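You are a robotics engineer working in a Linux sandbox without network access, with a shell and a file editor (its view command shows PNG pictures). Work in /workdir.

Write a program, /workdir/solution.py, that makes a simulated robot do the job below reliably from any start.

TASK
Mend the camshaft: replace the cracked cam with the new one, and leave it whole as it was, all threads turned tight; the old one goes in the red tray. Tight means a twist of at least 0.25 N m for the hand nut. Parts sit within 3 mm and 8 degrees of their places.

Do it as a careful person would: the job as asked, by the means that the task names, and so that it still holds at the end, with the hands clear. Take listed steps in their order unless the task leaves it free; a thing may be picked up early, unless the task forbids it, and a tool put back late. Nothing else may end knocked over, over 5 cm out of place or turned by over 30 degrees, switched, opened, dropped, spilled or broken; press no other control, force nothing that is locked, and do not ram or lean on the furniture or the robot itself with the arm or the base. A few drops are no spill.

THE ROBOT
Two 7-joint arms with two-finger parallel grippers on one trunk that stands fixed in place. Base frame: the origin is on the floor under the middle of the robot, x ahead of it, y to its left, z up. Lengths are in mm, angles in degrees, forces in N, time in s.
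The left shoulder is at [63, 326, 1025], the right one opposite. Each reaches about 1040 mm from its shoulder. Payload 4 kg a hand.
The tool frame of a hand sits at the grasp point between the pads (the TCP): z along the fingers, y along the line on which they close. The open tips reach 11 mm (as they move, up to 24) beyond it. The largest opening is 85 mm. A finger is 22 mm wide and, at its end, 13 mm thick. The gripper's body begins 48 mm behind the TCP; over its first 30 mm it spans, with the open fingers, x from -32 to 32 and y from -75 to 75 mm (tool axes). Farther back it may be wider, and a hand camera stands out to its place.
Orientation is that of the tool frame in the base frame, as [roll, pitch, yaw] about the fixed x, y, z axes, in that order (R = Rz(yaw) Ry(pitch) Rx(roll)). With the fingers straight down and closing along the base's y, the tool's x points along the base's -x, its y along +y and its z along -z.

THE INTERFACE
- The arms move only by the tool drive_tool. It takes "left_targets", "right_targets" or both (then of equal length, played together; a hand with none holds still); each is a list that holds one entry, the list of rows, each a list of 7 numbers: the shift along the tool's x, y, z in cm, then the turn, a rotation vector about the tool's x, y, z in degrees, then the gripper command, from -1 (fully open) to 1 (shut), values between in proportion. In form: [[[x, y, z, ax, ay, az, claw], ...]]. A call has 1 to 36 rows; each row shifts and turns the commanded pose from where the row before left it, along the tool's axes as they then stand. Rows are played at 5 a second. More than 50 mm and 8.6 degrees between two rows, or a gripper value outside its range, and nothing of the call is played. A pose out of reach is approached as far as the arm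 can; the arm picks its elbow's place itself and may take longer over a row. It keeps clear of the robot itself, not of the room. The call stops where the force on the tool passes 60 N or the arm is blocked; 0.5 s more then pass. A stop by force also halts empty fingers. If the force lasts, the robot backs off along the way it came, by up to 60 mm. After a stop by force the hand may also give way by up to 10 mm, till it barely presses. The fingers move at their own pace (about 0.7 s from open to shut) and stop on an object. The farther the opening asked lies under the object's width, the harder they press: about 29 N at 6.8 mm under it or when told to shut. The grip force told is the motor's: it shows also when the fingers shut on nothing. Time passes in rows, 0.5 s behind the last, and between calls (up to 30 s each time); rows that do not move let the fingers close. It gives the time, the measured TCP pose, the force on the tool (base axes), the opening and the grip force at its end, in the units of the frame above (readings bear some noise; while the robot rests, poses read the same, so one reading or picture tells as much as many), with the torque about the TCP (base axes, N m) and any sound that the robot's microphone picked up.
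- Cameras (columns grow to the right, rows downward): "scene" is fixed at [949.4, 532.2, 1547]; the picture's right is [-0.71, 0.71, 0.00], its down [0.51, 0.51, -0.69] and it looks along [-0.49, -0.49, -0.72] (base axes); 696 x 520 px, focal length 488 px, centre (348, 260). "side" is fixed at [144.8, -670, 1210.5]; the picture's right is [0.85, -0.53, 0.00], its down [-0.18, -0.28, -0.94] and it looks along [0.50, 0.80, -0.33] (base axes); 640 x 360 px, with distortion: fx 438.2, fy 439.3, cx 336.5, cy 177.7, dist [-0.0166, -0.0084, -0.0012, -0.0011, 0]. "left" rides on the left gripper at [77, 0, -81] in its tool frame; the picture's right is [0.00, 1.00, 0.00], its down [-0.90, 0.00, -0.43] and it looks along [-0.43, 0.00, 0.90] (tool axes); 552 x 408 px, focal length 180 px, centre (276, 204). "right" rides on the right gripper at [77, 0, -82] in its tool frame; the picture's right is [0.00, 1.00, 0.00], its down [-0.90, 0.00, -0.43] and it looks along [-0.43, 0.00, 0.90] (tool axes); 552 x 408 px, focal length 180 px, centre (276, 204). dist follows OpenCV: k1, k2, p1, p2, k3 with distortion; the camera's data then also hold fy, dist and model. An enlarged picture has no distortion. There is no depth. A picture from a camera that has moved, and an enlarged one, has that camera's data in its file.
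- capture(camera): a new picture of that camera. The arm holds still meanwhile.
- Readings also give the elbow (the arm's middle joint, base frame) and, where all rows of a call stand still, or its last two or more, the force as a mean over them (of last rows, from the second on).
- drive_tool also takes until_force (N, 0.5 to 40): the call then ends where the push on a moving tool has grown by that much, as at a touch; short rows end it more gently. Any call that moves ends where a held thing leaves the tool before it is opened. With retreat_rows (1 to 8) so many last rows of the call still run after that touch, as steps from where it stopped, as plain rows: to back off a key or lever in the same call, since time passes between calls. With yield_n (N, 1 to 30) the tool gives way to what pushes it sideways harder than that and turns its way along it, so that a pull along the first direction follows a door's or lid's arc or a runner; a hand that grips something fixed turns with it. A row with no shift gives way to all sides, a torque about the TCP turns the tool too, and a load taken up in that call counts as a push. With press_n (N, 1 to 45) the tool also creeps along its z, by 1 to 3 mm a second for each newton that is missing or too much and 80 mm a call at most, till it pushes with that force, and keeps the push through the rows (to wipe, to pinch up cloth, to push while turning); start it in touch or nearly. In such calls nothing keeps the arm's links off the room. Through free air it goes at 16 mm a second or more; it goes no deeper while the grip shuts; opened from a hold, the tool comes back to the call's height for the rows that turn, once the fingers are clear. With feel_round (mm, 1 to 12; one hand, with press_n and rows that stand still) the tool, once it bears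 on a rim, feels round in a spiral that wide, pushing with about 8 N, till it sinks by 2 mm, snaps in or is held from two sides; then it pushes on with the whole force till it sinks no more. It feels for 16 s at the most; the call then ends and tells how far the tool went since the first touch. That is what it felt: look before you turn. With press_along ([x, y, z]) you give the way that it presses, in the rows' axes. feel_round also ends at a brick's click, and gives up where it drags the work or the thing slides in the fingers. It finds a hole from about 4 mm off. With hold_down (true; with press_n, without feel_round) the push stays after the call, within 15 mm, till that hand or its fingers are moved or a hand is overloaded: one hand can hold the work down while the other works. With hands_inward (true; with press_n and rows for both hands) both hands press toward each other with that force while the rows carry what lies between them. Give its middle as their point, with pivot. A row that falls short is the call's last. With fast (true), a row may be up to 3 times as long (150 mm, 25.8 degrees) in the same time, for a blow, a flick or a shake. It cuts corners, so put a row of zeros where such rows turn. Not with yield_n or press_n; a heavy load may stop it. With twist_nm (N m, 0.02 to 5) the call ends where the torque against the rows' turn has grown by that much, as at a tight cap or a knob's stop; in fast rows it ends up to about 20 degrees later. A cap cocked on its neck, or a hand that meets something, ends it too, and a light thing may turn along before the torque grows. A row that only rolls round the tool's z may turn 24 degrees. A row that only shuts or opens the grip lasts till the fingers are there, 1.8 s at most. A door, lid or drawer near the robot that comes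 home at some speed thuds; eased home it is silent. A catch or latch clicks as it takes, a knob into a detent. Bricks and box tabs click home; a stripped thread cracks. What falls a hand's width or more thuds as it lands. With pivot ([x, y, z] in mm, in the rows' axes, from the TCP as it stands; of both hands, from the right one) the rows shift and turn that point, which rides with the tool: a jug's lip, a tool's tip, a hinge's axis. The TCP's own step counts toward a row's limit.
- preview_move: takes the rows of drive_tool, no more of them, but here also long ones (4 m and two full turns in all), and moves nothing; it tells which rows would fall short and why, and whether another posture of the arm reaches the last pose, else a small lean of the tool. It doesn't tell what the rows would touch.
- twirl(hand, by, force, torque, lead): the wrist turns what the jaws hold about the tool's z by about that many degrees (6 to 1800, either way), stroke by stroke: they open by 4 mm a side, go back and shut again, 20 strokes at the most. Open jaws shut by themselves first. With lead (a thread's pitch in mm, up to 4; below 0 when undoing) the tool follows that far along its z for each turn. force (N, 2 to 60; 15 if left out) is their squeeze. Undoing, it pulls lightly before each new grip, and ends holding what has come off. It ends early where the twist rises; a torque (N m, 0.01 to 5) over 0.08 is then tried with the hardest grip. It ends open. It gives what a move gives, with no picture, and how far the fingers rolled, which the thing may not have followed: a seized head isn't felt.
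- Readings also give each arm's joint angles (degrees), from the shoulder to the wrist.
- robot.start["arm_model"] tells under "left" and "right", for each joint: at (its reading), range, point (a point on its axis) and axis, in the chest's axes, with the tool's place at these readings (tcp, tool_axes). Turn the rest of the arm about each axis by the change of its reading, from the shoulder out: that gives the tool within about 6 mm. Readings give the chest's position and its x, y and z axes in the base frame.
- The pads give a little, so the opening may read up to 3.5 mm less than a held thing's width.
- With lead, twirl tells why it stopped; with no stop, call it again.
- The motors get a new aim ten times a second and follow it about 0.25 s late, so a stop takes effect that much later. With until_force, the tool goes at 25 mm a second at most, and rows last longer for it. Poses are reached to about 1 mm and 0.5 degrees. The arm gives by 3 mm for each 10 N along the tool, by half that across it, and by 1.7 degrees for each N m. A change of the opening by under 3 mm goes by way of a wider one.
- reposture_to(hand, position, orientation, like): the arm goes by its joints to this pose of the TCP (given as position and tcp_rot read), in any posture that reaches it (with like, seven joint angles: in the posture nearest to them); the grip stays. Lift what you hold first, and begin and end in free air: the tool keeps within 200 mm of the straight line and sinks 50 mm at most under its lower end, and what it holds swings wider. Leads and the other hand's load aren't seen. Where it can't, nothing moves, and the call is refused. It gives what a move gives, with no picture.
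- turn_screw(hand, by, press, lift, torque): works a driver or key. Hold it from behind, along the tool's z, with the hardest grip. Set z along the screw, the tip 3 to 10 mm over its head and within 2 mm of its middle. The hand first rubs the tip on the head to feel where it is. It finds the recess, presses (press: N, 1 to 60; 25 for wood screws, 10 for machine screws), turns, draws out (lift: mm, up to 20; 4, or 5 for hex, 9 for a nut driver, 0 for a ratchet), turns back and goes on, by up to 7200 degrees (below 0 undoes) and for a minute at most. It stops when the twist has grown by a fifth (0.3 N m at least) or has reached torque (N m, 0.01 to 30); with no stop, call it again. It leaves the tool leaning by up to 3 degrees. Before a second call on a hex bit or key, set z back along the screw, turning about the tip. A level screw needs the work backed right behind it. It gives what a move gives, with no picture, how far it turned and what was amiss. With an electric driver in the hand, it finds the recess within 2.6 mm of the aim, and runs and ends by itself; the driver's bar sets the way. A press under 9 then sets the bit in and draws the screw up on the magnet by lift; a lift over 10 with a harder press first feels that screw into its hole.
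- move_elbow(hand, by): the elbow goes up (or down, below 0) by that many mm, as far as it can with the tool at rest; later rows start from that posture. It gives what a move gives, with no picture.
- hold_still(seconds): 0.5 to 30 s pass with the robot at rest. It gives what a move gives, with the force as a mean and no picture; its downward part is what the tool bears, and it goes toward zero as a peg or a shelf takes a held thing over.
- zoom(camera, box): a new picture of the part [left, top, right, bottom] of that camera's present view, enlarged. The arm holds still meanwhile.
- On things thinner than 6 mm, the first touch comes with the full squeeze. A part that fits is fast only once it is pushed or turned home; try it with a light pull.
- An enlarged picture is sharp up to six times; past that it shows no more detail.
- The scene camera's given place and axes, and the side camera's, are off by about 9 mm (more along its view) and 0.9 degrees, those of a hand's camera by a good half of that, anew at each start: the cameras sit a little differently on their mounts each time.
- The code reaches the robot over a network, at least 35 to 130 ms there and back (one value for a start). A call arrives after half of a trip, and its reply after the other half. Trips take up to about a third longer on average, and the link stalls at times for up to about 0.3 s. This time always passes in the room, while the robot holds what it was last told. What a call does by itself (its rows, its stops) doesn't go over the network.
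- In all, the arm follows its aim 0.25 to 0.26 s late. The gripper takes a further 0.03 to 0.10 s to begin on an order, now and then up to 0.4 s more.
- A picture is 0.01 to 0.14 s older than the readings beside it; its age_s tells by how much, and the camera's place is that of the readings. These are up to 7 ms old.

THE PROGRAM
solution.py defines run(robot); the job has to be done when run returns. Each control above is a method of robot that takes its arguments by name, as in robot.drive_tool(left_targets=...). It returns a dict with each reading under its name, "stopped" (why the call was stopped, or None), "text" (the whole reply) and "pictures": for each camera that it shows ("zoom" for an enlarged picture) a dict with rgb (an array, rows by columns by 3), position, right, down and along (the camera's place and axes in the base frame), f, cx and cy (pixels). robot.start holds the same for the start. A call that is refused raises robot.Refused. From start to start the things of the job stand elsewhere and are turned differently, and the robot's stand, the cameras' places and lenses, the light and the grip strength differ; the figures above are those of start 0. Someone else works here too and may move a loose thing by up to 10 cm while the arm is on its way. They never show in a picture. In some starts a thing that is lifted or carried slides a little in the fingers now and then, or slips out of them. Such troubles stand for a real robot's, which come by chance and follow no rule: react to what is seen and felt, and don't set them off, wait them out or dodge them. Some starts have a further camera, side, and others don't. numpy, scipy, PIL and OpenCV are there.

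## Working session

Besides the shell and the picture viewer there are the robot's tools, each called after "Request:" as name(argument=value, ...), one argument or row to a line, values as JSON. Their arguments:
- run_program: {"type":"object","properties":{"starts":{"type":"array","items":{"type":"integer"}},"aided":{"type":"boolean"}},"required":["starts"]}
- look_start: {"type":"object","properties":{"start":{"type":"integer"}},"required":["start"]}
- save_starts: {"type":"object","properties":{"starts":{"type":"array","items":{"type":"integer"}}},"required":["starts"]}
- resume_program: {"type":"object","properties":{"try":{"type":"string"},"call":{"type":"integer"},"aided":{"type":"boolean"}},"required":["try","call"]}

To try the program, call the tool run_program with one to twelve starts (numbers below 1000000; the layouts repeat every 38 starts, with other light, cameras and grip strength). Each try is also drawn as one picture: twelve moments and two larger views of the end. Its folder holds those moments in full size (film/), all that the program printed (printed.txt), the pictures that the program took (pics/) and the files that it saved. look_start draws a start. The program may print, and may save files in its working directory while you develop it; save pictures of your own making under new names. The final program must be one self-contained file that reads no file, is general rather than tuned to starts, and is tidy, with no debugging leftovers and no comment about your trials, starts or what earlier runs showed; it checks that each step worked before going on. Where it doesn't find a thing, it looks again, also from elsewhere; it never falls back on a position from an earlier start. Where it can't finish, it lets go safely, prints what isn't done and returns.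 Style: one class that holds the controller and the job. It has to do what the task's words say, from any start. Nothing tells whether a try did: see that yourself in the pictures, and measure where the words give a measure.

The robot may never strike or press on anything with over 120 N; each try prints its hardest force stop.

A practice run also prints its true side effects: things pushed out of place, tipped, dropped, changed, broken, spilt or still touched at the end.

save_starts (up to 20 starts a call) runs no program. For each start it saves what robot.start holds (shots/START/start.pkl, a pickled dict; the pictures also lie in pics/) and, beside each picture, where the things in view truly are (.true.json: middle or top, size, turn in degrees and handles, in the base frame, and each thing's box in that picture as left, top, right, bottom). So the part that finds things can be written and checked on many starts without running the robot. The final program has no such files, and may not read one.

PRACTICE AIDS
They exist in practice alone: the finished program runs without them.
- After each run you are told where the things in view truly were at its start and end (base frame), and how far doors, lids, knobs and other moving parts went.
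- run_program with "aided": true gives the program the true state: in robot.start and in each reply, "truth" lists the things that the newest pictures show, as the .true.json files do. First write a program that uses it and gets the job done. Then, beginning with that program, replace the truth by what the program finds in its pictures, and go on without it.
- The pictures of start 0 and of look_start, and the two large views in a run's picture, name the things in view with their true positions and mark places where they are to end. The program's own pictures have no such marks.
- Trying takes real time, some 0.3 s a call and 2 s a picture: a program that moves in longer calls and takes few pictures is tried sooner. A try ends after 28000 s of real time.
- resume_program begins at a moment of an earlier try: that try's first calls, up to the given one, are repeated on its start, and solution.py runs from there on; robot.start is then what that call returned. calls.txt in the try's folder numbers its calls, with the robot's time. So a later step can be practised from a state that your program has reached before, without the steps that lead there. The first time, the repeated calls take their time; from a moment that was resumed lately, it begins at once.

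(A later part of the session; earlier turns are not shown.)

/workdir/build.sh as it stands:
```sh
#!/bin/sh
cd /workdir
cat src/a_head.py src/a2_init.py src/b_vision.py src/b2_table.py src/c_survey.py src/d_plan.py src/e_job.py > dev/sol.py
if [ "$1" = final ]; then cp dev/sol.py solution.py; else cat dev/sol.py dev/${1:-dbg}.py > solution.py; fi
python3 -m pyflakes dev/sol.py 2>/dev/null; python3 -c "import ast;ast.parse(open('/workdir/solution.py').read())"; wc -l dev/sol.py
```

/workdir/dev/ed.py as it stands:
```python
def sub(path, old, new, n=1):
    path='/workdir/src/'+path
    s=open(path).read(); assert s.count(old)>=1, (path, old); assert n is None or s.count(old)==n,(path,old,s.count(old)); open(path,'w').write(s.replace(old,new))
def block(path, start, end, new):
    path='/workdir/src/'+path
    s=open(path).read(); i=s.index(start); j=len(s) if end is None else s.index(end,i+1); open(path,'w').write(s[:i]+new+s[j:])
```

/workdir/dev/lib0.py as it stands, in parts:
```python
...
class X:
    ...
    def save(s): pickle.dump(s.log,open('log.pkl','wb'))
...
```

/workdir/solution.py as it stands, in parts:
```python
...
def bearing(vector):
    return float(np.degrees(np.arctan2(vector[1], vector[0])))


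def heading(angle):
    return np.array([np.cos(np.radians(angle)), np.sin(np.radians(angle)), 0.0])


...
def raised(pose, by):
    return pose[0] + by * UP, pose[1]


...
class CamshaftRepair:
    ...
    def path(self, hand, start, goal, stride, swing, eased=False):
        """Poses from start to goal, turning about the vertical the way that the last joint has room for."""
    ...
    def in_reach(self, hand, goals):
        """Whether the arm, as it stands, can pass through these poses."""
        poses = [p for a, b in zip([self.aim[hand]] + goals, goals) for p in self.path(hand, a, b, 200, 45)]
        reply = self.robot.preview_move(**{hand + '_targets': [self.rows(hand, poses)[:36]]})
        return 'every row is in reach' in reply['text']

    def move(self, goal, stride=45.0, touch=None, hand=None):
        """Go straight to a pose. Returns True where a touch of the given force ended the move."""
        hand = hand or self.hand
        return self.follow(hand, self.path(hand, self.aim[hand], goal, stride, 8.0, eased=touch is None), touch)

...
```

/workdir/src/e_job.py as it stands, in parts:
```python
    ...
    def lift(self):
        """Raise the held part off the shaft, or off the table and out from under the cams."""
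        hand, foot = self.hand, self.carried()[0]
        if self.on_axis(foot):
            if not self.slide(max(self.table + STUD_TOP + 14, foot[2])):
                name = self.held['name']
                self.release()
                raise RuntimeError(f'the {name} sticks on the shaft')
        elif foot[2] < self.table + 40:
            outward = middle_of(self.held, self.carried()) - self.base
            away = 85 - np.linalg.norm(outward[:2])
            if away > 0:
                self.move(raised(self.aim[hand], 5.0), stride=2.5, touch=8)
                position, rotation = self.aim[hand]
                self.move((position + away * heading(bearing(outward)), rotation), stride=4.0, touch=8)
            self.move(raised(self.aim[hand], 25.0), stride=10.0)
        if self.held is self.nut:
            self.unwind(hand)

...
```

Request:
run_program(
  starts=[132,133,134,135,136,137,138,139,140,141,318,334],
)

```text
start 132: the program ran to its end; ended at 1195 s after 331 calls; force stops 0; side effects: none; picture: runs/032_start132/film.png
truly, at the start (base frame, mm): cam middle [539.0, 145.0, 748.0], turned 81.0 degrees; spacer tube middle [585.0, -50.0, 816.0], turned -90.0 degrees; cam middle [573.0, -50.0, 854.0], turned -90.0 degrees; bearing bush middle [585.0, -50.0, 870.0], turned -90.0 degrees; hand nut middle [585.0, -50.0, 890.0], turned -90.0 degrees; cracked cam middle [573.0, -50.0, 778.0], turned -90.0 degrees; worn tray top [678.0, -255.0, 744.0], turned -113.0 degrees
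truly, at the end (base frame, mm): cam middle [573.0, -50.0, 778.0], turned -90.0 degrees; spacer tube middle [585.0, -50.0, 816.0], turned -91.0 degrees; cam middle [572.0, -50.0, 854.0], turned -90.0 degrees; bearing bush middle [586.0, -50.0, 870.0], turned -90.0 degrees; hand nut middle [585.0, -50.0, 890.0], turned -122.0 degrees; cracked cam middle [665.0, -255.0, 752.0], turned -80.0 degrees; worn tray top [678.0, -255.0, 744.0], turned -113.0 degrees
Setback: the new cam slipped out of the fingers
Setback: the new cam slipped out of the fingers
Done: the new cam is in, the hand nut is tight and the cracked cam lies in the tray.

start 133: the program ran to its end; ended at 1076 s after 285 calls; force stops 0; side effects: none; picture: runs/032_start133/film.png
truly, at the start (base frame, mm): cam middle [586.0, 269.0, 748.0], turned -158.0 degrees; spacer tube middle [635.0, 0.0, 816.0], turned -90.0 degrees; cam middle [623.0, 0.0, 854.0], turned -90.0 degrees; bearing bush middle [635.0, 0.0, 870.0], turned -90.0 degrees; hand nut middle [635.0, 0.0, 890.0], turned -90.0 degrees; cracked cam middle [623.0, 0.0, 778.0], turned -90.0 degrees; worn tray top [650.0, -269.0, 744.0], turned -94.0 degrees
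truly, at the end (base frame, mm): cam middle [622.0, 0.0, 778.0], turned -90.0 degrees; spacer tube middle [635.0, 0.0, 816.0], turned -90.0 degrees; cam middle [623.0, 0.0, 854.0], turned -90.0 degrees; bearing bush middle [636.0, 0.0, 870.0], turned -89.0 degrees; hand nut middle [635.0, 0.0, 890.0], turned 50.0 degrees; cracked cam middle [639.0, -275.0, 752.0], turned -80.0 degrees; worn tray top [650.0, -269.0, 744.0], turned -94.0 degrees
Done: the new cam is in, the hand nut is tight and the cracked cam lies in the tray.

start 134: the program ran to its end; ended at 988 s after 272 calls; force stops 0; side effects: none; picture: runs/032_start134/film.png
truly, at the start (base frame, mm): cam middle [519.0, -148.0, 748.0], turned 20.0 degrees; spacer tube middle [585.0, -50.0, 816.0], turned -90.0 degrees; cam middle [573.0, -50.0, 854.0], turned -90.0 degrees; bearing bush middle [585.0, -50.0, 870.0], turned -90.0 degrees; hand nut middle [585.0, -50.0, 890.0], turned -90.0 degrees; cracked cam middle [573.0, -50.0, 778.0], turned -90.0 degrees; worn tray top [624.0, -305.0, 744.0], turned -56.0 degrees; red tray middle [624.0, -305.0, 757.0], turned -56.0 degrees
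truly, at the end (base frame, mm): cam middle [572.0, -50.0, 778.0], turned -90.0 degrees; spacer tube middle [584.0, -50.0, 816.0], turned -89.0 degrees; cam middle [573.0, -50.0, 854.0], turned -90.0 degrees; bearing bush middle [584.0, -49.0, 870.0], turned -90.0 degrees; hand nut middle [585.0, -50.0, 890.0], turned 75.0 degrees; cracked cam middle [611.0, -305.0, 752.0], turned -90.0 degrees; worn tray top [624.0, -305.0, 744.0], turned -56.0 degrees
Done: the new cam is in, the hand nut is tight and the cracked cam lies in the tray.

start 135: the program ran to its end; ended at 965 s after 264 calls; force stops 0; side effects: none; picture: runs/032_start135/film.png
truly, at the start (base frame, mm): cam middle [605.0, 94.0, 748.0], turned -155.0 degrees; spacer tube middle [585.0, -100.0, 816.0], turned -90.0 degrees; cam middle [573.0, -100.0, 854.0], turned -90.0 degrees; bearing bush middle [585.0, -100.0, 870.0], turned -90.0 degrees; hand nut middle [585.0, -100.0, 890.0], turned -90.0 degrees; cracked cam middle [573.0, -100.0, 778.0], turned -90.0 degrees; worn tray top [713.0, -358.0, 744.0], turned -117.0 degrees
truly, at the end (base frame, mm): cam middle [573.0, -100.0, 778.0], turned -90.0 degrees; spacer tube middle [585.0, -99.0, 816.0], turned -93.0 degrees; cam middle [572.0, -99.0, 854.0], turned -90.0 degrees; bearing bush middle [585.0, -99.0, 870.0], turned -87.0 degrees; hand nut middle [585.0, -100.0, 890.0], turned 75.0 degrees; cracked cam middle [701.0, -355.0, 752.0], turned -90.0 degrees; worn tray top [713.0, -358.0, 744.0], turned -117.0 degrees
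Done: the new cam is in, the hand nut is tight and the cracked cam lies in the tray.

start 136: the program ran to its end; ended at 1064 s after 285 calls; force stops 0; side effects: none; picture: runs/032_start136/film.png
truly, at the start (base frame, mm): cam middle [601.0, 163.0, 748.0], turned -126.0 degrees; spacer tube middle [585.0, 0.0, 816.0], turned -90.0 degrees; cam middle [573.0, 0.0, 854.0], turned -90.0 degrees; bearing bush middle [585.0, 0.0, 870.0], turned -90.0 degrees; hand nut middle [585.0, 0.0, 890.0], turned -90.0 degrees; cracked cam middle [573.0, 0.0, 778.0], turned -90.0 degrees; worn tray top [542.0, -328.0, 744.0], turned -70.0 degrees; red tray middle [542.0, -328.0, 757.0], turned -70.0 degrees
truly, at the end (base frame, mm): cam middle [573.0, 0.0, 778.0], turned -89.0 degrees; spacer tube middle [585.0, 0.0, 816.0], turned -90.0 degrees; cam middle [573.0, 0.0, 854.0], turned -89.0 degrees; bearing bush middle [586.0, 0.0, 870.0], turned -90.0 degrees; hand nut middle [585.0, 0.0, 890.0], turned 69.0 degrees; cracked cam middle [533.0, -328.0, 752.0], turned -89.0 degrees; worn tray top [542.0, -328.0, 744.0], turned -70.0 degrees; red tray middle [542.0, -328.0, 757.0], turned -70.0 degrees
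Done: the new cam is in, the hand nut is tight and the cracked cam lies in the tray.

start 137: the program ran to its end; ended at 1074 s after 281 calls; force stops 0; side effects: none; picture: runs/032_start137/film.png
truly, at the start (base frame, mm): cam middle [604.0, 125.0, 748.0], turned 139.0 degrees; spacer tube middle [635.0, 0.0, 816.0], turned -90.0 degrees; cam middle [623.0, 0.0, 854.0], turned -90.0 degrees; bearing bush middle [635.0, 0.0, 870.0], turned -90.0 degrees; hand nut middle [635.0, 0.0, 890.0], turned -90.0 degrees; cracked cam middle [623.0, 0.0, 778.0], turned -90.0 degrees; worn tray top [737.0, -193.0, 744.0], turned -101.0 degrees
truly, at the end (base frame, mm): cam middle [623.0, 0.0, 778.0], turned -90.0 degrees; spacer tube middle [635.0, 1.0, 816.0], turned -89.0 degrees; cam middle [622.0, 0.0, 854.0], turned -90.0 degrees; bearing bush middle [635.0, 1.0, 870.0], turned -90.0 degrees; hand nut middle [635.0, 0.0, 890.0], turned 54.0 degrees; cracked cam middle [722.0, -200.0, 752.0], turned -80.0 degrees; worn tray top [737.0, -193.0, 744.0], turned -101.0 degrees
Done: the new cam is in, the hand nut is tight and the cracked cam lies in the tray.

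start 138: the program ran to its end; ended at 984 s after 275 calls; force stops 0; side effects: none; picture: runs/032_start138/film.png
truly, at the start (base frame, mm): cam middle [566.0, 189.0, 748.0], turned 79.0 degrees; spacer tube middle [585.0, -50.0, 816.0], turned -90.0 degrees; cam middle [573.0, -50.0, 854.0], turned -90.0 degrees; bearing bush middle [585.0, -50.0, 870.0], turned -90.0 degrees; hand nut middle [585.0, -50.0, 890.0], turned -90.0 degrees; cracked cam middle [573.0, -50.0, 778.0], turned -90.0 degrees; worn tray top [528.0, -246.0, 744.0], turned -81.0 degrees; red tray middle [528.0, -246.0, 757.0], turned -81.0 degrees
truly, at the end (base frame, mm): cam middle [573.0, -50.0, 778.0], turned -90.0 degrees; spacer tube middle [585.0, -51.0, 816.0], turned -89.0 degrees; cam middle [573.0, -50.0, 854.0], turned -90.0 degrees; bearing bush middle [586.0, -50.0, 870.0], turned -90.0 degrees; hand nut middle [585.0, -50.0, 890.0], turned 70.0 degrees; cracked cam middle [518.0, -251.0, 752.0], turned -70.0 degrees; worn tray top [528.0, -246.0, 744.0], turned -81.0 degrees
Done: the new cam is in, the hand nut is tight and the cracked cam lies in the tray.

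start 139: the program ran to its end; ended at 1001 s after 280 calls; force stops 0; side effects: none; picture: runs/032_start139/film.png
truly, at the start (base frame, mm): cam middle [537.0, 249.0, 748.0], turned -62.0 degrees; spacer tube middle [585.0, 100.0, 816.0], turned -90.0 degrees; cam middle [573.0, 100.0, 854.0], turned -90.0 degrees; bearing bush middle [585.0, 100.0, 870.0], turned -90.0 degrees; hand nut middle [585.0, 100.0, 890.0], turned -90.0 degrees; cracked cam middle [573.0, 100.0, 778.0], turned -90.0 degrees; worn tray top [616.0, -172.0, 744.0], turned -63.0 degrees; red tray middle [616.0, -172.0, 757.0], turned -63.0 degrees
truly, at the end (base frame, mm): cam middle [573.0, 100.0, 778.0], turned -90.0 degrees; spacer tube middle [584.0, 100.0, 816.0], turned 175.0 degrees; cam middle [573.0, 100.0, 854.0], turned -90.0 degrees; bearing bush middle [585.0, 100.0, 870.0], turned -93.0 degrees; hand nut middle [585.0, 100.0, 890.0], turned 62.0 degrees; cracked cam middle [606.0, -168.0, 752.0], turned -110.0 degrees; worn tray top [616.0, -172.0, 744.0], turned -63.0 degrees
Setback: the spacer tube slipped out of the fingers
Done: the new cam is in, the hand nut is tight and the cracked cam lies in the tray.

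start 140: the program ran to its end; ended at 1135 s after 313 calls; force stops 0; side effects: none; picture: runs/032_start140/film.png
truly, at the start (base frame, mm): cam middle [612.0, 193.0, 748.0], turned -127.0 degrees; spacer tube middle [585.0, 50.0, 816.0], turned -90.0 degrees; cam middle [573.0, 50.0, 854.0], turned -90.0 degrees; bearing bush middle [585.0, 50.0, 870.0], turned -90.0 degrees; hand nut middle [585.0, 50.0, 890.0], turned -90.0 degrees; cracked cam middle [573.0, 50.0, 778.0], turned -90.0 degrees; worn tray top [652.0, -162.0, 744.0], turned -58.0 degrees; red tray middle [652.0, -162.0, 757.0], turned -58.0 degrees
truly, at the end (base frame, mm): cam middle [573.0, 50.0, 778.0], turned -90.0 degrees; spacer tube middle [584.0, 50.0, 816.0], turned -105.0 degrees; cam middle [573.0, 51.0, 854.0], turned -90.0 degrees; bearing bush middle [585.0, 50.0, 870.0], turned -90.0 degrees; hand nut middle [585.0, 50.0, 890.0], turned 72.0 degrees; cracked cam middle [645.0, -156.0, 752.0], turned -120.0 degrees; worn tray top [652.0, -162.0, 744.0], turned -58.0 degrees
Setback: the spacer tube slipped out of the fingers
Done: the new cam is in, the hand nut is tight and the cracked cam lies in the tray.

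start 141: the program ran to its end; ended at 1296 s after 341 calls; force stops 0; side effects: none; picture: runs/032_start141/film.png
truly, at the start (base frame, mm): cam middle [705.0, 178.0, 748.0], turned -169.0 degrees; spacer tube middle [635.0, 50.0, 816.0], turned -90.0 degrees; cam middle [623.0, 50.0, 854.0], turned -90.0 degrees; bearing bush middle [635.0, 50.0, 870.0], turned -90.0 degrees; hand nut middle [635.0, 50.0, 890.0], turned -90.0 degrees; cracked cam middle [623.0, 50.0, 778.0], turned -90.0 degrees; worn tray top [610.0, -207.0, 744.0], turned -91.0 degrees
truly, at the end (base frame, mm): cam middle [623.0, 51.0, 778.0], turned -90.0 degrees; spacer tube middle [635.0, 51.0, 816.0], turned -87.0 degrees; cam middle [623.0, 50.0, 854.0], turned -90.0 degrees; bearing bush middle [636.0, 50.0, 870.0], turned 118.0 degrees; hand nut middle [635.0, 50.0, 890.0], turned -127.0 degrees; cracked cam middle [601.0, -196.0, 752.0], turned -130.0 degrees; worn tray top [610.0, -207.0, 744.0], turned -91.0 degrees
Setback: the bearing bush slipped out of the fingers
Setback: the left hand fell short of its aim
Setback: the left hand fell short of its aim
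Setback: the left hand fell short of its aim
Done: the new cam is in, the hand nut is tight and the cracked cam lies in the tray.

start 318: the program ran to its end; ended at 1058 s after 272 calls; force stops 0; side effects: none; picture: runs/032_start318/film.png
truly, at the start (base frame, mm): cam middle [361.0, 546.0, 748.0], turned 10.0 degrees; spacer tube middle [449.0, 449.0, 816.0], turned -45.0 degrees; cam middle [440.0, 440.0, 854.0], turned -45.0 degrees; bearing bush middle [449.0, 449.0, 870.0], turned -45.0 degrees; hand nut middle [449.0, 449.0, 890.0], turned -45.0 degrees; cracked cam middle [440.0, 440.0, 778.0], turned -45.0 degrees; worn tray top [697.0, 208.0, 744.0], turned -62.0 degrees
truly, at the end (base frame, mm): cam middle [441.0, 440.0, 778.0], turned -45.0 degrees; spacer tube middle [448.0, 448.0, 816.0], turned -45.0 degrees; cam middle [441.0, 440.0, 854.0], turned -45.0 degrees; bearing bush middle [450.0, 448.0, 870.0], turned -43.0 degrees; hand nut middle [449.0, 449.0, 890.0], turned 6.0 degrees; cracked cam middle [709.0, 205.0, 752.0], turned 95.0 degrees; worn tray top [697.0, 208.0, 744.0], turned -62.0 degrees
Done: the new cam is in, the hand nut is tight and the cracked cam lies in the tray.

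start 334: the program ran to its end; ended at 1020 s after 274 calls; force stops 0; side effects: none; picture: runs/032_start334/film.png
truly, at the start (base frame, mm): cam middle [276.0, 617.0, 748.0], turned -133.0 degrees; spacer tube middle [414.0, 484.0, 816.0], turned -45.0 degrees; cam middle [405.0, 476.0, 854.0], turned -45.0 degrees; bearing bush middle [414.0, 484.0, 870.0], turned -45.0 degrees; hand nut middle [414.0, 484.0, 890.0], turned -45.0 degrees; cracked cam middle [405.0, 476.0, 778.0], turned -45.0 degrees; worn tray top [647.0, 289.0, 744.0], turned -53.0 degrees; camshaft leaflet middle [574.0, 682.0, 873.0], turned -51.0 degrees
truly, at the end (base frame, mm): cam middle [404.0, 476.0, 778.0], turned -45.0 degrees; spacer tube middle [413.0, 484.0, 816.0], turned -46.0 degrees; cam middle [405.0, 476.0, 854.0], turned -45.0 degrees; bearing bush middle [414.0, 485.0, 870.0], turned -48.0 degrees; hand nut middle [414.0, 484.0, 890.0], turned 159.0 degrees; cracked cam middle [637.0, 291.0, 752.0], turned -95.0 degrees; worn tray top [647.0, 289.0, 744.0], turned -53.0 degrees
Done: the new cam is in, the hand nut is tight and the cracked cam lies in the tray.
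```

```bash
cd /workdir && ls runs/032_start141; head -c 600 runs/032_start141/calls.txt; echo; grep -n -i "reach\|stopped\|thud" runs/032_start141/calls.txt | grep -v "preview_move\|as much as was asked" | cut -c1-260 | head -40; echo; for r in runs/032_*; do echo $r $(grep twirl $r/calls.txt | tail -1 | cut -c1-200); done
```

```text
calls.txt
film
film.png
pics
printed.txt
solution.py
1 1.2 s preview_move
2 9.0 s drive_tool
3 10.9 s drive_tool
4 11.1 s preview_move
5 11.2 s preview_move
6 18.9 s drive_tool
7 19.1 s zoom
8 19.3 s preview_move
9 24.0 s drive_tool
10 24.1 s zoom
11 24.4 s preview_move
12 29.5 s drive_tool
13 29.6 s zoom
14 29.9 s preview_move
15 35.0 s drive_tool
16 35.1 s zoom
17 35.5 s preview_move
18 40.3 s drive_tool
19 40.5 s preview_move
20 40.7 s preview_move
21 45.6 s drive_tool
22 45.8 s zoom
23 46.0 s preview_move
24 50.8 s drive_tool
25 51.0 s zoom
26 51.3 s preview_move
27 59.2 s drive_tool
28 60.0 s drive_tool
29 60.1 s zoom
30 60.5 s preview_move

runs/032_start132 325 1184.2 s twirl
runs/032_start133 279 1064.7 s twirl
runs/032_start134 266 977.9 s twirl
runs/032_start135 258 954.5 s twirl
runs/032_start136 279 1053.3 s twirl
runs/032_start137 275 1062.9 s twirl
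runs/032_start138 269 973.7 s twirl
runs/032_start139 273 990.4 s twirl
runs/032_start140 307 1124.4 s twirl
runs/032_start141 335 1284.9 s twirl
runs/032_start318 266 1043.6 s twirl
runs/032_start334 268 1009.5 s twirl
```

View /workdir/runs/032_start141/film.png

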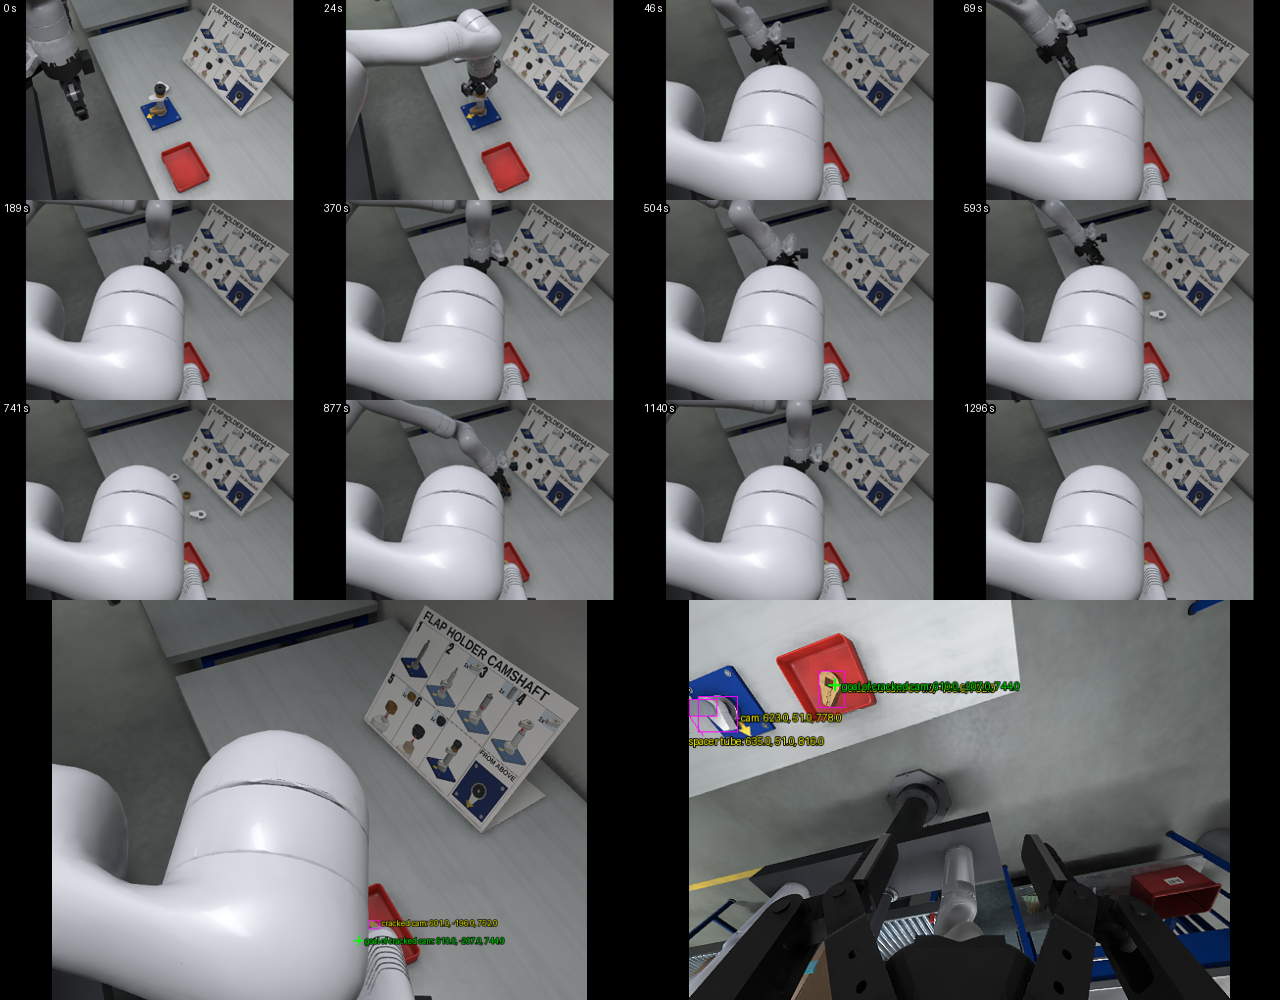

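```bash
cd /workdir && awk '{printf "%s:%s:%s ", $1,$2,substr($4,1,4)}' runs/032_start141/calls.txt | fold -w 220; echo; ls runs/032_start141/pics | grep png | tr '\n' ' '; cat runs/032_start141/printed.txt; ./build.sh
```

```text
1:1.2:prev 2:9.0:driv 3:10.9:driv 4:11.1:prev 5:11.2:prev 6:18.9:driv 7:19.1:zoom 8:19.3:prev 9:24.0:driv 10:24.1:zoom 11:24.4:prev 12:29.5:driv 13:29.6:zoom 14:29.9:prev 15:35.0:driv 16:35.1:zoom 17:35.5:prev 18:40.3:dr
iv 19:40.5:prev 20:40.7:prev 21:45.6:driv 22:45.8:zoom 23:46.0:prev 24:50.8:driv 25:51.0:zoom 26:51.3:prev 27:59.2:driv 28:60.0:driv 29:60.1:zoom 30:60.5:prev 31:62.3:driv 32:62.5:zoom 33:62.8:prev 34:68.7:driv 35:69.9:d
riv 36:70.0:zoom 37:70.2:zoom 38:100.3:zoom 39:105.6:prev 40:107.2:driv 41:110.6:driv 42:114.0:driv 43:188.7:twir 44:189.9:driv 45:191.6:driv 46:266.9:twir 47:268.1:driv 48:269.7:driv 49:331.7:twir 50:332.9:driv 51:337.4
:driv 52:339.4:driv 53:370.1:twir 54:371.3:driv 55:373.4:driv 56:407.3:twir 57:408.6:driv 58:410.2:driv 59:453.1:twir 60:454.4:driv 61:455.5:hold 62:457.7:driv 63:462.2:driv 64:470.1:driv 65:471.3:driv 66:471.4:zoom 67:4
73.8:driv 68:476.6:driv 69:478.3:driv 70:481.1:driv 71:481.2:zoom 72:482.8:prev 73:484.2:driv 74:492.1:driv 75:493.3:driv 76:497.2:driv 77:498.8:driv 78:499.9:hold 79:503.6:driv 80:506.6:driv 81:506.8:zoom 82:509.1:driv 
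83:512.2:driv 84:513.8:driv 85:516.5:driv 86:516.6:zoom 87:518.0:prev 88:519.5:driv 89:522.4:driv 90:527.0:driv 91:528.6:driv 92:529.8:hold 93:534.2:driv 94:537.5:driv 95:537.7:zoom 96:540.2:driv 97:543.1:driv 98:544.6:d
riv 99:547.2:driv 100:547.4:zoom 101:549.3:prev 102:550.7:driv 103:554.1:driv 104:559.7:driv 105:561.4:driv 106:562.5:hold 107:569.9:driv 108:573.5:driv 109:573.6:zoom 110:575.8:driv 111:578.8:driv 112:580.2:driv 113:582
.9:driv 114:583.0:zoom 115:593.0:prev 116:595.3:driv 117:595.4:prev 118:599.4:driv 119:606.5:repo 120:606.7:prev 121:608.1:driv 122:610.8:driv 123:618.6:driv 124:619.7:driv 125:621.3:driv 126:622.4:hold 127:630.3:driv 12
8:631.3:driv 129:637.4:driv 130:637.6:zoom 131:640.0:driv 132:642.9:driv 133:644.5:driv 134:647.0:driv 135:647.1:zoom 136:650.1:prev 137:652.5:driv 138:652.7:prev 139:655.7:driv 140:659.9:repo 141:660.1:prev 142:661.3:dr
iv 143:664.8:driv 144:664.9:zoom 145:667.0:driv 146:670.0:driv 147:671.6:driv 148:673.7:driv 149:683.6:driv 150:684.4:driv 151:684.5:zoom 152:686.1:zoom 153:688.5:driv 154:692.9:driv 155:694.5:driv 156:697.4:driv 157:697
.5:zoom 158:700.9:prev 159:702.1:driv 160:709.7:driv 161:709.8:zoom 162:711.8:driv 163:714.9:driv 164:716.5:driv 165:718.5:driv 166:722.8:driv 167:723.0:zoom 168:725.3:driv 169:728.3:driv 170:729.8:driv 171:732.4:driv 17
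2:732.5:zoom 173:733.7:prev 174:736.2:driv 175:736.3:prev 176:741.0:driv 177:746.9:repo 178:747.0:prev 179:748.3:driv 180:752.2:driv 181:752.3:zoom 182:754.3:driv 183:757.1:driv 184:758.8:driv 185:760.8:driv 186:764.3:dr
iv 187:764.4:zoom 188:766.9:driv 189:774.7:driv 190:775.6:driv 191:776.8:driv 192:778.4:driv 193:785.3:driv 194:786.5:prev 195:788.1:driv 196:788.3:prev 197:793.3:driv 198:796.5:repo 199:796.7:prev 200:798.1:driv 201:801
.4:driv 202:801.5:zoom 203:803.5:driv 204:806.7:driv 205:808.3:driv 206:810.4:driv 207:813.9:driv 208:814.0:zoom 209:816.3:driv 210:823.5:driv 211:824.9:driv 212:826.4:driv 213:831.0:driv 214:832.1:prev 215:833.6:driv 21
6:837.0:driv 217:837.1:zoom 218:839.1:driv 219:842.1:driv 220:843.8:driv 221:845.8:driv 222:849.2:driv 223:849.3:zoom 224:851.8:driv 225:856.0:driv 226:857.2:driv 227:858.9:driv 228:862.7:driv 229:863.4:prev 230:864.9:dr
iv 231:867.8:driv 232:867.9:zoom 233:869.9:driv 234:872.9:driv 235:874.5:driv 236:876.6:driv 237:879.5:driv 238:881.1:driv 239:881.6:prev 240:884.5:driv 241:886.1:driv 242:886.2:zoom 243:886.4:zoom 244:894.3:zoom 245:895
.1:zoom 246:898.8:zoom 247:902.8:zoom 248:906.2:zoom 249:906.9:zoom 250:907.6:zoom 251:910.5:zoom 252:913.6:zoom 253:914.2:zoom 254:917.0:prev 255:920.3:driv 256:921.6:driv 257:921.7:zoom 258:921.8:zoom 259:928.9:zoom 26
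0:929.5:zoom 261:932.5:zoom 262:933.2:zoom 263:933.9:zoom 264:937.4:zoom 265:941.1:zoom 266:941.9:zoom 267:945.5:zoom 268:949.5:zoom 269:959.2:prev 270:960.9:driv 271:965.4:driv 272:965.6:zoom 273:967.7:driv 274:970.6:dr
iv 275:972.0:driv 276:973.6:driv 277:976.2:driv 278:978.1:driv 279:980.1:driv 280:982.0:driv 281:983.9:driv 282:985.5:driv 283:987.3:driv 284:987.6:zoom 285:993.4:prev 286:996.6:driv 287:996.8:zoom 288:999.1:driv 289:100
2.0:driv 290:1003.5:driv 291:1005.9:driv 292:1006.0:zoom 293:1007.4:prev 294:1008.8:driv 295:1013.5:driv 296:1013.6:zoom 297:1015.6:driv 298:1018.6:driv 299:1020.3:driv 300:1022.4:driv 301:1029.1:driv 302:1029.2:zoom 303
:1031.4:driv 304:1034.8:driv 305:1036.1:driv 306:1038.0:driv 307:1041.2:driv 308:1042.1:prev 309:1043.5:driv 310:1049.0:driv 311:1049.2:zoom 312:1051.4:driv 313:1054.9:driv 314:1056.5:driv 315:1058.6:driv 316:1061.7:driv
 317:1061.8:zoom 318:1063.9:driv 319:1066.1:driv 320:1067.3:driv 321:1068.4:hold 322:1073.7:driv 323:1074.8:driv 324:1076.3:driv 325:1077.9:driv 326:1139.8:twir 327:1141.0:driv 328:1142.6:driv 329:1204.8:twir 330:1206.0:
driv 331:1207.7:driv 332:1269.2:twir 333:1270.5:driv 334:1272.1:driv 335:1284.9:twir 336:1286.1:driv 337:1289.1:driv 338:1289.2:prev 339:1290.9:driv 340:1291.0:prev 341:1295.9:driv 
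000_left.png 000_right.png 000_scene.png 000_side.png 009_zoom.png 013_zoom.png 017_zoom.png 021_zoom.png 029_zoom.png 033_zoom.png 038_zoom.png 041_zoom.png 046_zoom.png 047_zoom.png 048_zoom.png 085_zoom.png 091_zoom.png 102_zoom.png 107_zoom.png 117_zoom.png 122_zoom.png 132_zoom.png 137_zoom.png 155_zoom.png 160_zoom.png 170_zoom.png 177_zoom.png 178_zoom.png 183_zoom.png 188_zoom.png 194_zoom.png 199_zoom.png 209_zoom.png 215_zoom.png 231_zoom.png 237_zoom.png 247_zoom.png 253_zoom.png 262_zoom.png 273_zoom.png 274_zoom.png 275_zoom.png 276_zoom.png 277_zoom.png 278_zoom.png 279_zoom.png 280_zoom.png 281_zoom.png 282_zoom.png 283_zoom.png 284_zoom.png 288_zoom.png 289_zoom.png 290_zoom.png 292_zoom.png 293_zoom.png 294_zoom.png 295_zoom.png 296_zoom.png 297_zoom.png 298_zoom.png 299_zoom.png 300_zoom.png 304_zoom.png 317_zoom.png 320_zoom.png 325_zoom.png 329_zoom.png 335_zoom.png 345_zoom.png 351_zoom.png Setback: the bearing bush slipped out of the fingers
Setback: the left hand fell short of its aim
Setback: the left hand fell short of its aim
Setback: the left hand fell short of its aim
Done: the new cam is in, the hand nut is tight and the cracked cam lies in the tray.
1562 dev/sol.py
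```

Request:
run_program(
  starts=[141],
  aided=true,
)

```text
start 141: the program ran to its end; ended at 1003 s after 252 calls; force stops 0; side effects: none; picture: runs/033_start141/film.png
truly, at the start (base frame, mm): cam middle [705.0, 178.0, 748.0], turned -169.0 degrees; spacer tube middle [635.0, 50.0, 816.0], turned -90.0 degrees; cam middle [623.0, 50.0, 854.0], turned -90.0 degrees; bearing bush middle [635.0, 50.0, 870.0], turned -90.0 degrees; hand nut middle [635.0, 50.0, 890.0], turned -90.0 degrees; cracked cam middle [623.0, 50.0, 778.0], turned -90.0 degrees; worn tray top [610.0, -207.0, 744.0], turned -91.0 degrees
truly, at the end (base frame, mm): cam middle [623.0, 51.0, 778.0], turned -90.0 degrees; spacer tube middle [635.0, 51.0, 816.0], turned -87.0 degrees; cam middle [623.0, 50.0, 854.0], turned -90.0 degrees; bearing bush middle [636.0, 50.0, 870.0], turned -87.0 degrees; hand nut middle [635.0, 50.0, 890.0], turned 74.0 degrees; cracked cam middle [604.0, -198.0, 752.0], turned -130.0 degrees; worn tray top [610.0, -207.0, 744.0], turned -91.0 degrees
Done: the new cam is in, the hand nut is tight and the cracked cam lies in the tray.
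{}
```

```bash
cd /workdir && for n in 262 304 317 320; do python3 -c "
import json;d=json.load(open('runs/032_start141/pics/${n}_zoom.json'));print($n,{k:d[k] for k in d if k in('position','right','down','along')})"; done; python3 - <<'E'
from PIL import Image
ims=[Image.open(f'/workdir/runs/032_start141/pics/{n}_zoom.png').resize((440,325)) for n in (288,304,317)]
m=Image.new('RGB',(1320,325)); [m.paste(i,(440*k,0)) for k,i in enumerate(ims)]; m.save('/workdir/dev/m.png')
E
```

```text
262 {'position': [799.8, 82.2, 908.6], 'right': [-0.3383, -0.941, -0.0001], 'down': [-0.9383, 0.3374, -0.0766], 'along': [0.0721, -0.0258, -0.9971]}
304 {'position': [754.9, 136.9, 868.3], 'right': [0.7079, -0.7063, 0.0024], 'down': [-0.5387, -0.5376, 0.6487], 'along': [-0.4568, -0.4605, -0.7611]}
317 {'position': [781.6, 148.5, 881.5], 'right': [0.7098, -0.7041, 0.0223], 'down': [-0.5558, -0.5404, 0.6317], 'along': [-0.4327, -0.4607, -0.7748]}
320 {'position': [719.4, 285.2, 854.7], 'right': [-0.0785, -0.9969, -0.0012], 'down': [-0.7607, 0.0591, 0.6464], 'along': [-0.6443, 0.0516, -0.763]}
```

View /workdir/dev/m.png

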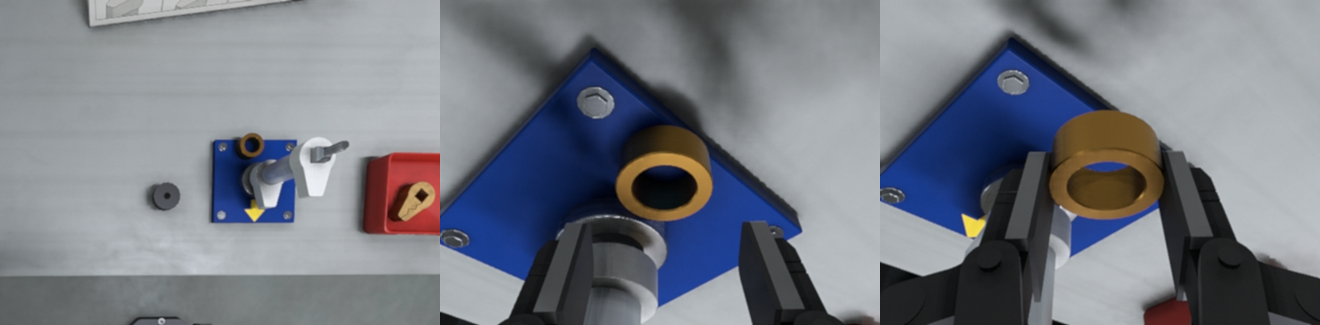

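```bash
cd /workdir && cat > dev/e8.py <<'E'
import sys; sys.path.insert(0,'/workdir/dev')
from ed import *
sub('e_job.py','''                self.move((position + away * heading(bearing(outward)), rotation), stride=4.0, touch=8)
''','''                for share in (1.0, 0.7, 0.4):
                    clear = (position + share * away * heading(bearing(outward)), rotation)
                    if self.in_reach(hand, [clear, raised(clear, 25.0)]):
                        self.move(clear, stride=4.0, touch=8)
                        break
''')
E
python3 dev/e8.py && ./build.sh final && awk 'length>120' solution.py | wc -l && cp solution.py dev/final_034.py && diff dev/final_032.py solution.py; grep -h "twirl" runs/033_start141/trace.txt | tail -4 | cut -c1-220
```

```text
1566 dev/sol.py
0
1351c1351,1355
<                 self.move((position + away * heading(bearing(outward)), rotation), stride=4.0, touch=8)
---
>                 for share in (1.0, 0.7, 0.4):
>                     clear = (position + share * away * heading(bearing(outward)), rotation)
>                     if self.in_reach(hand, [clear, raised(clear, 25.0)]):
>                         self.move(clear, stride=4.0, touch=8)
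>                         break
[846 #237] twirl 720 left 720.0 None [635.2  50.  913.1] 61.7 
[911 #240] twirl 720 left 720.0 None [634.7  50.7 910.5] 61.1 
[975 #243] twirl 720 left 720.0 None [635.3  49.8 907.5] 60.9 
[991 #246] twirl 720 left 21.0 the twist at the wrist rose to the torque asked for [634.9  50.5 906.5] 60.7 
```

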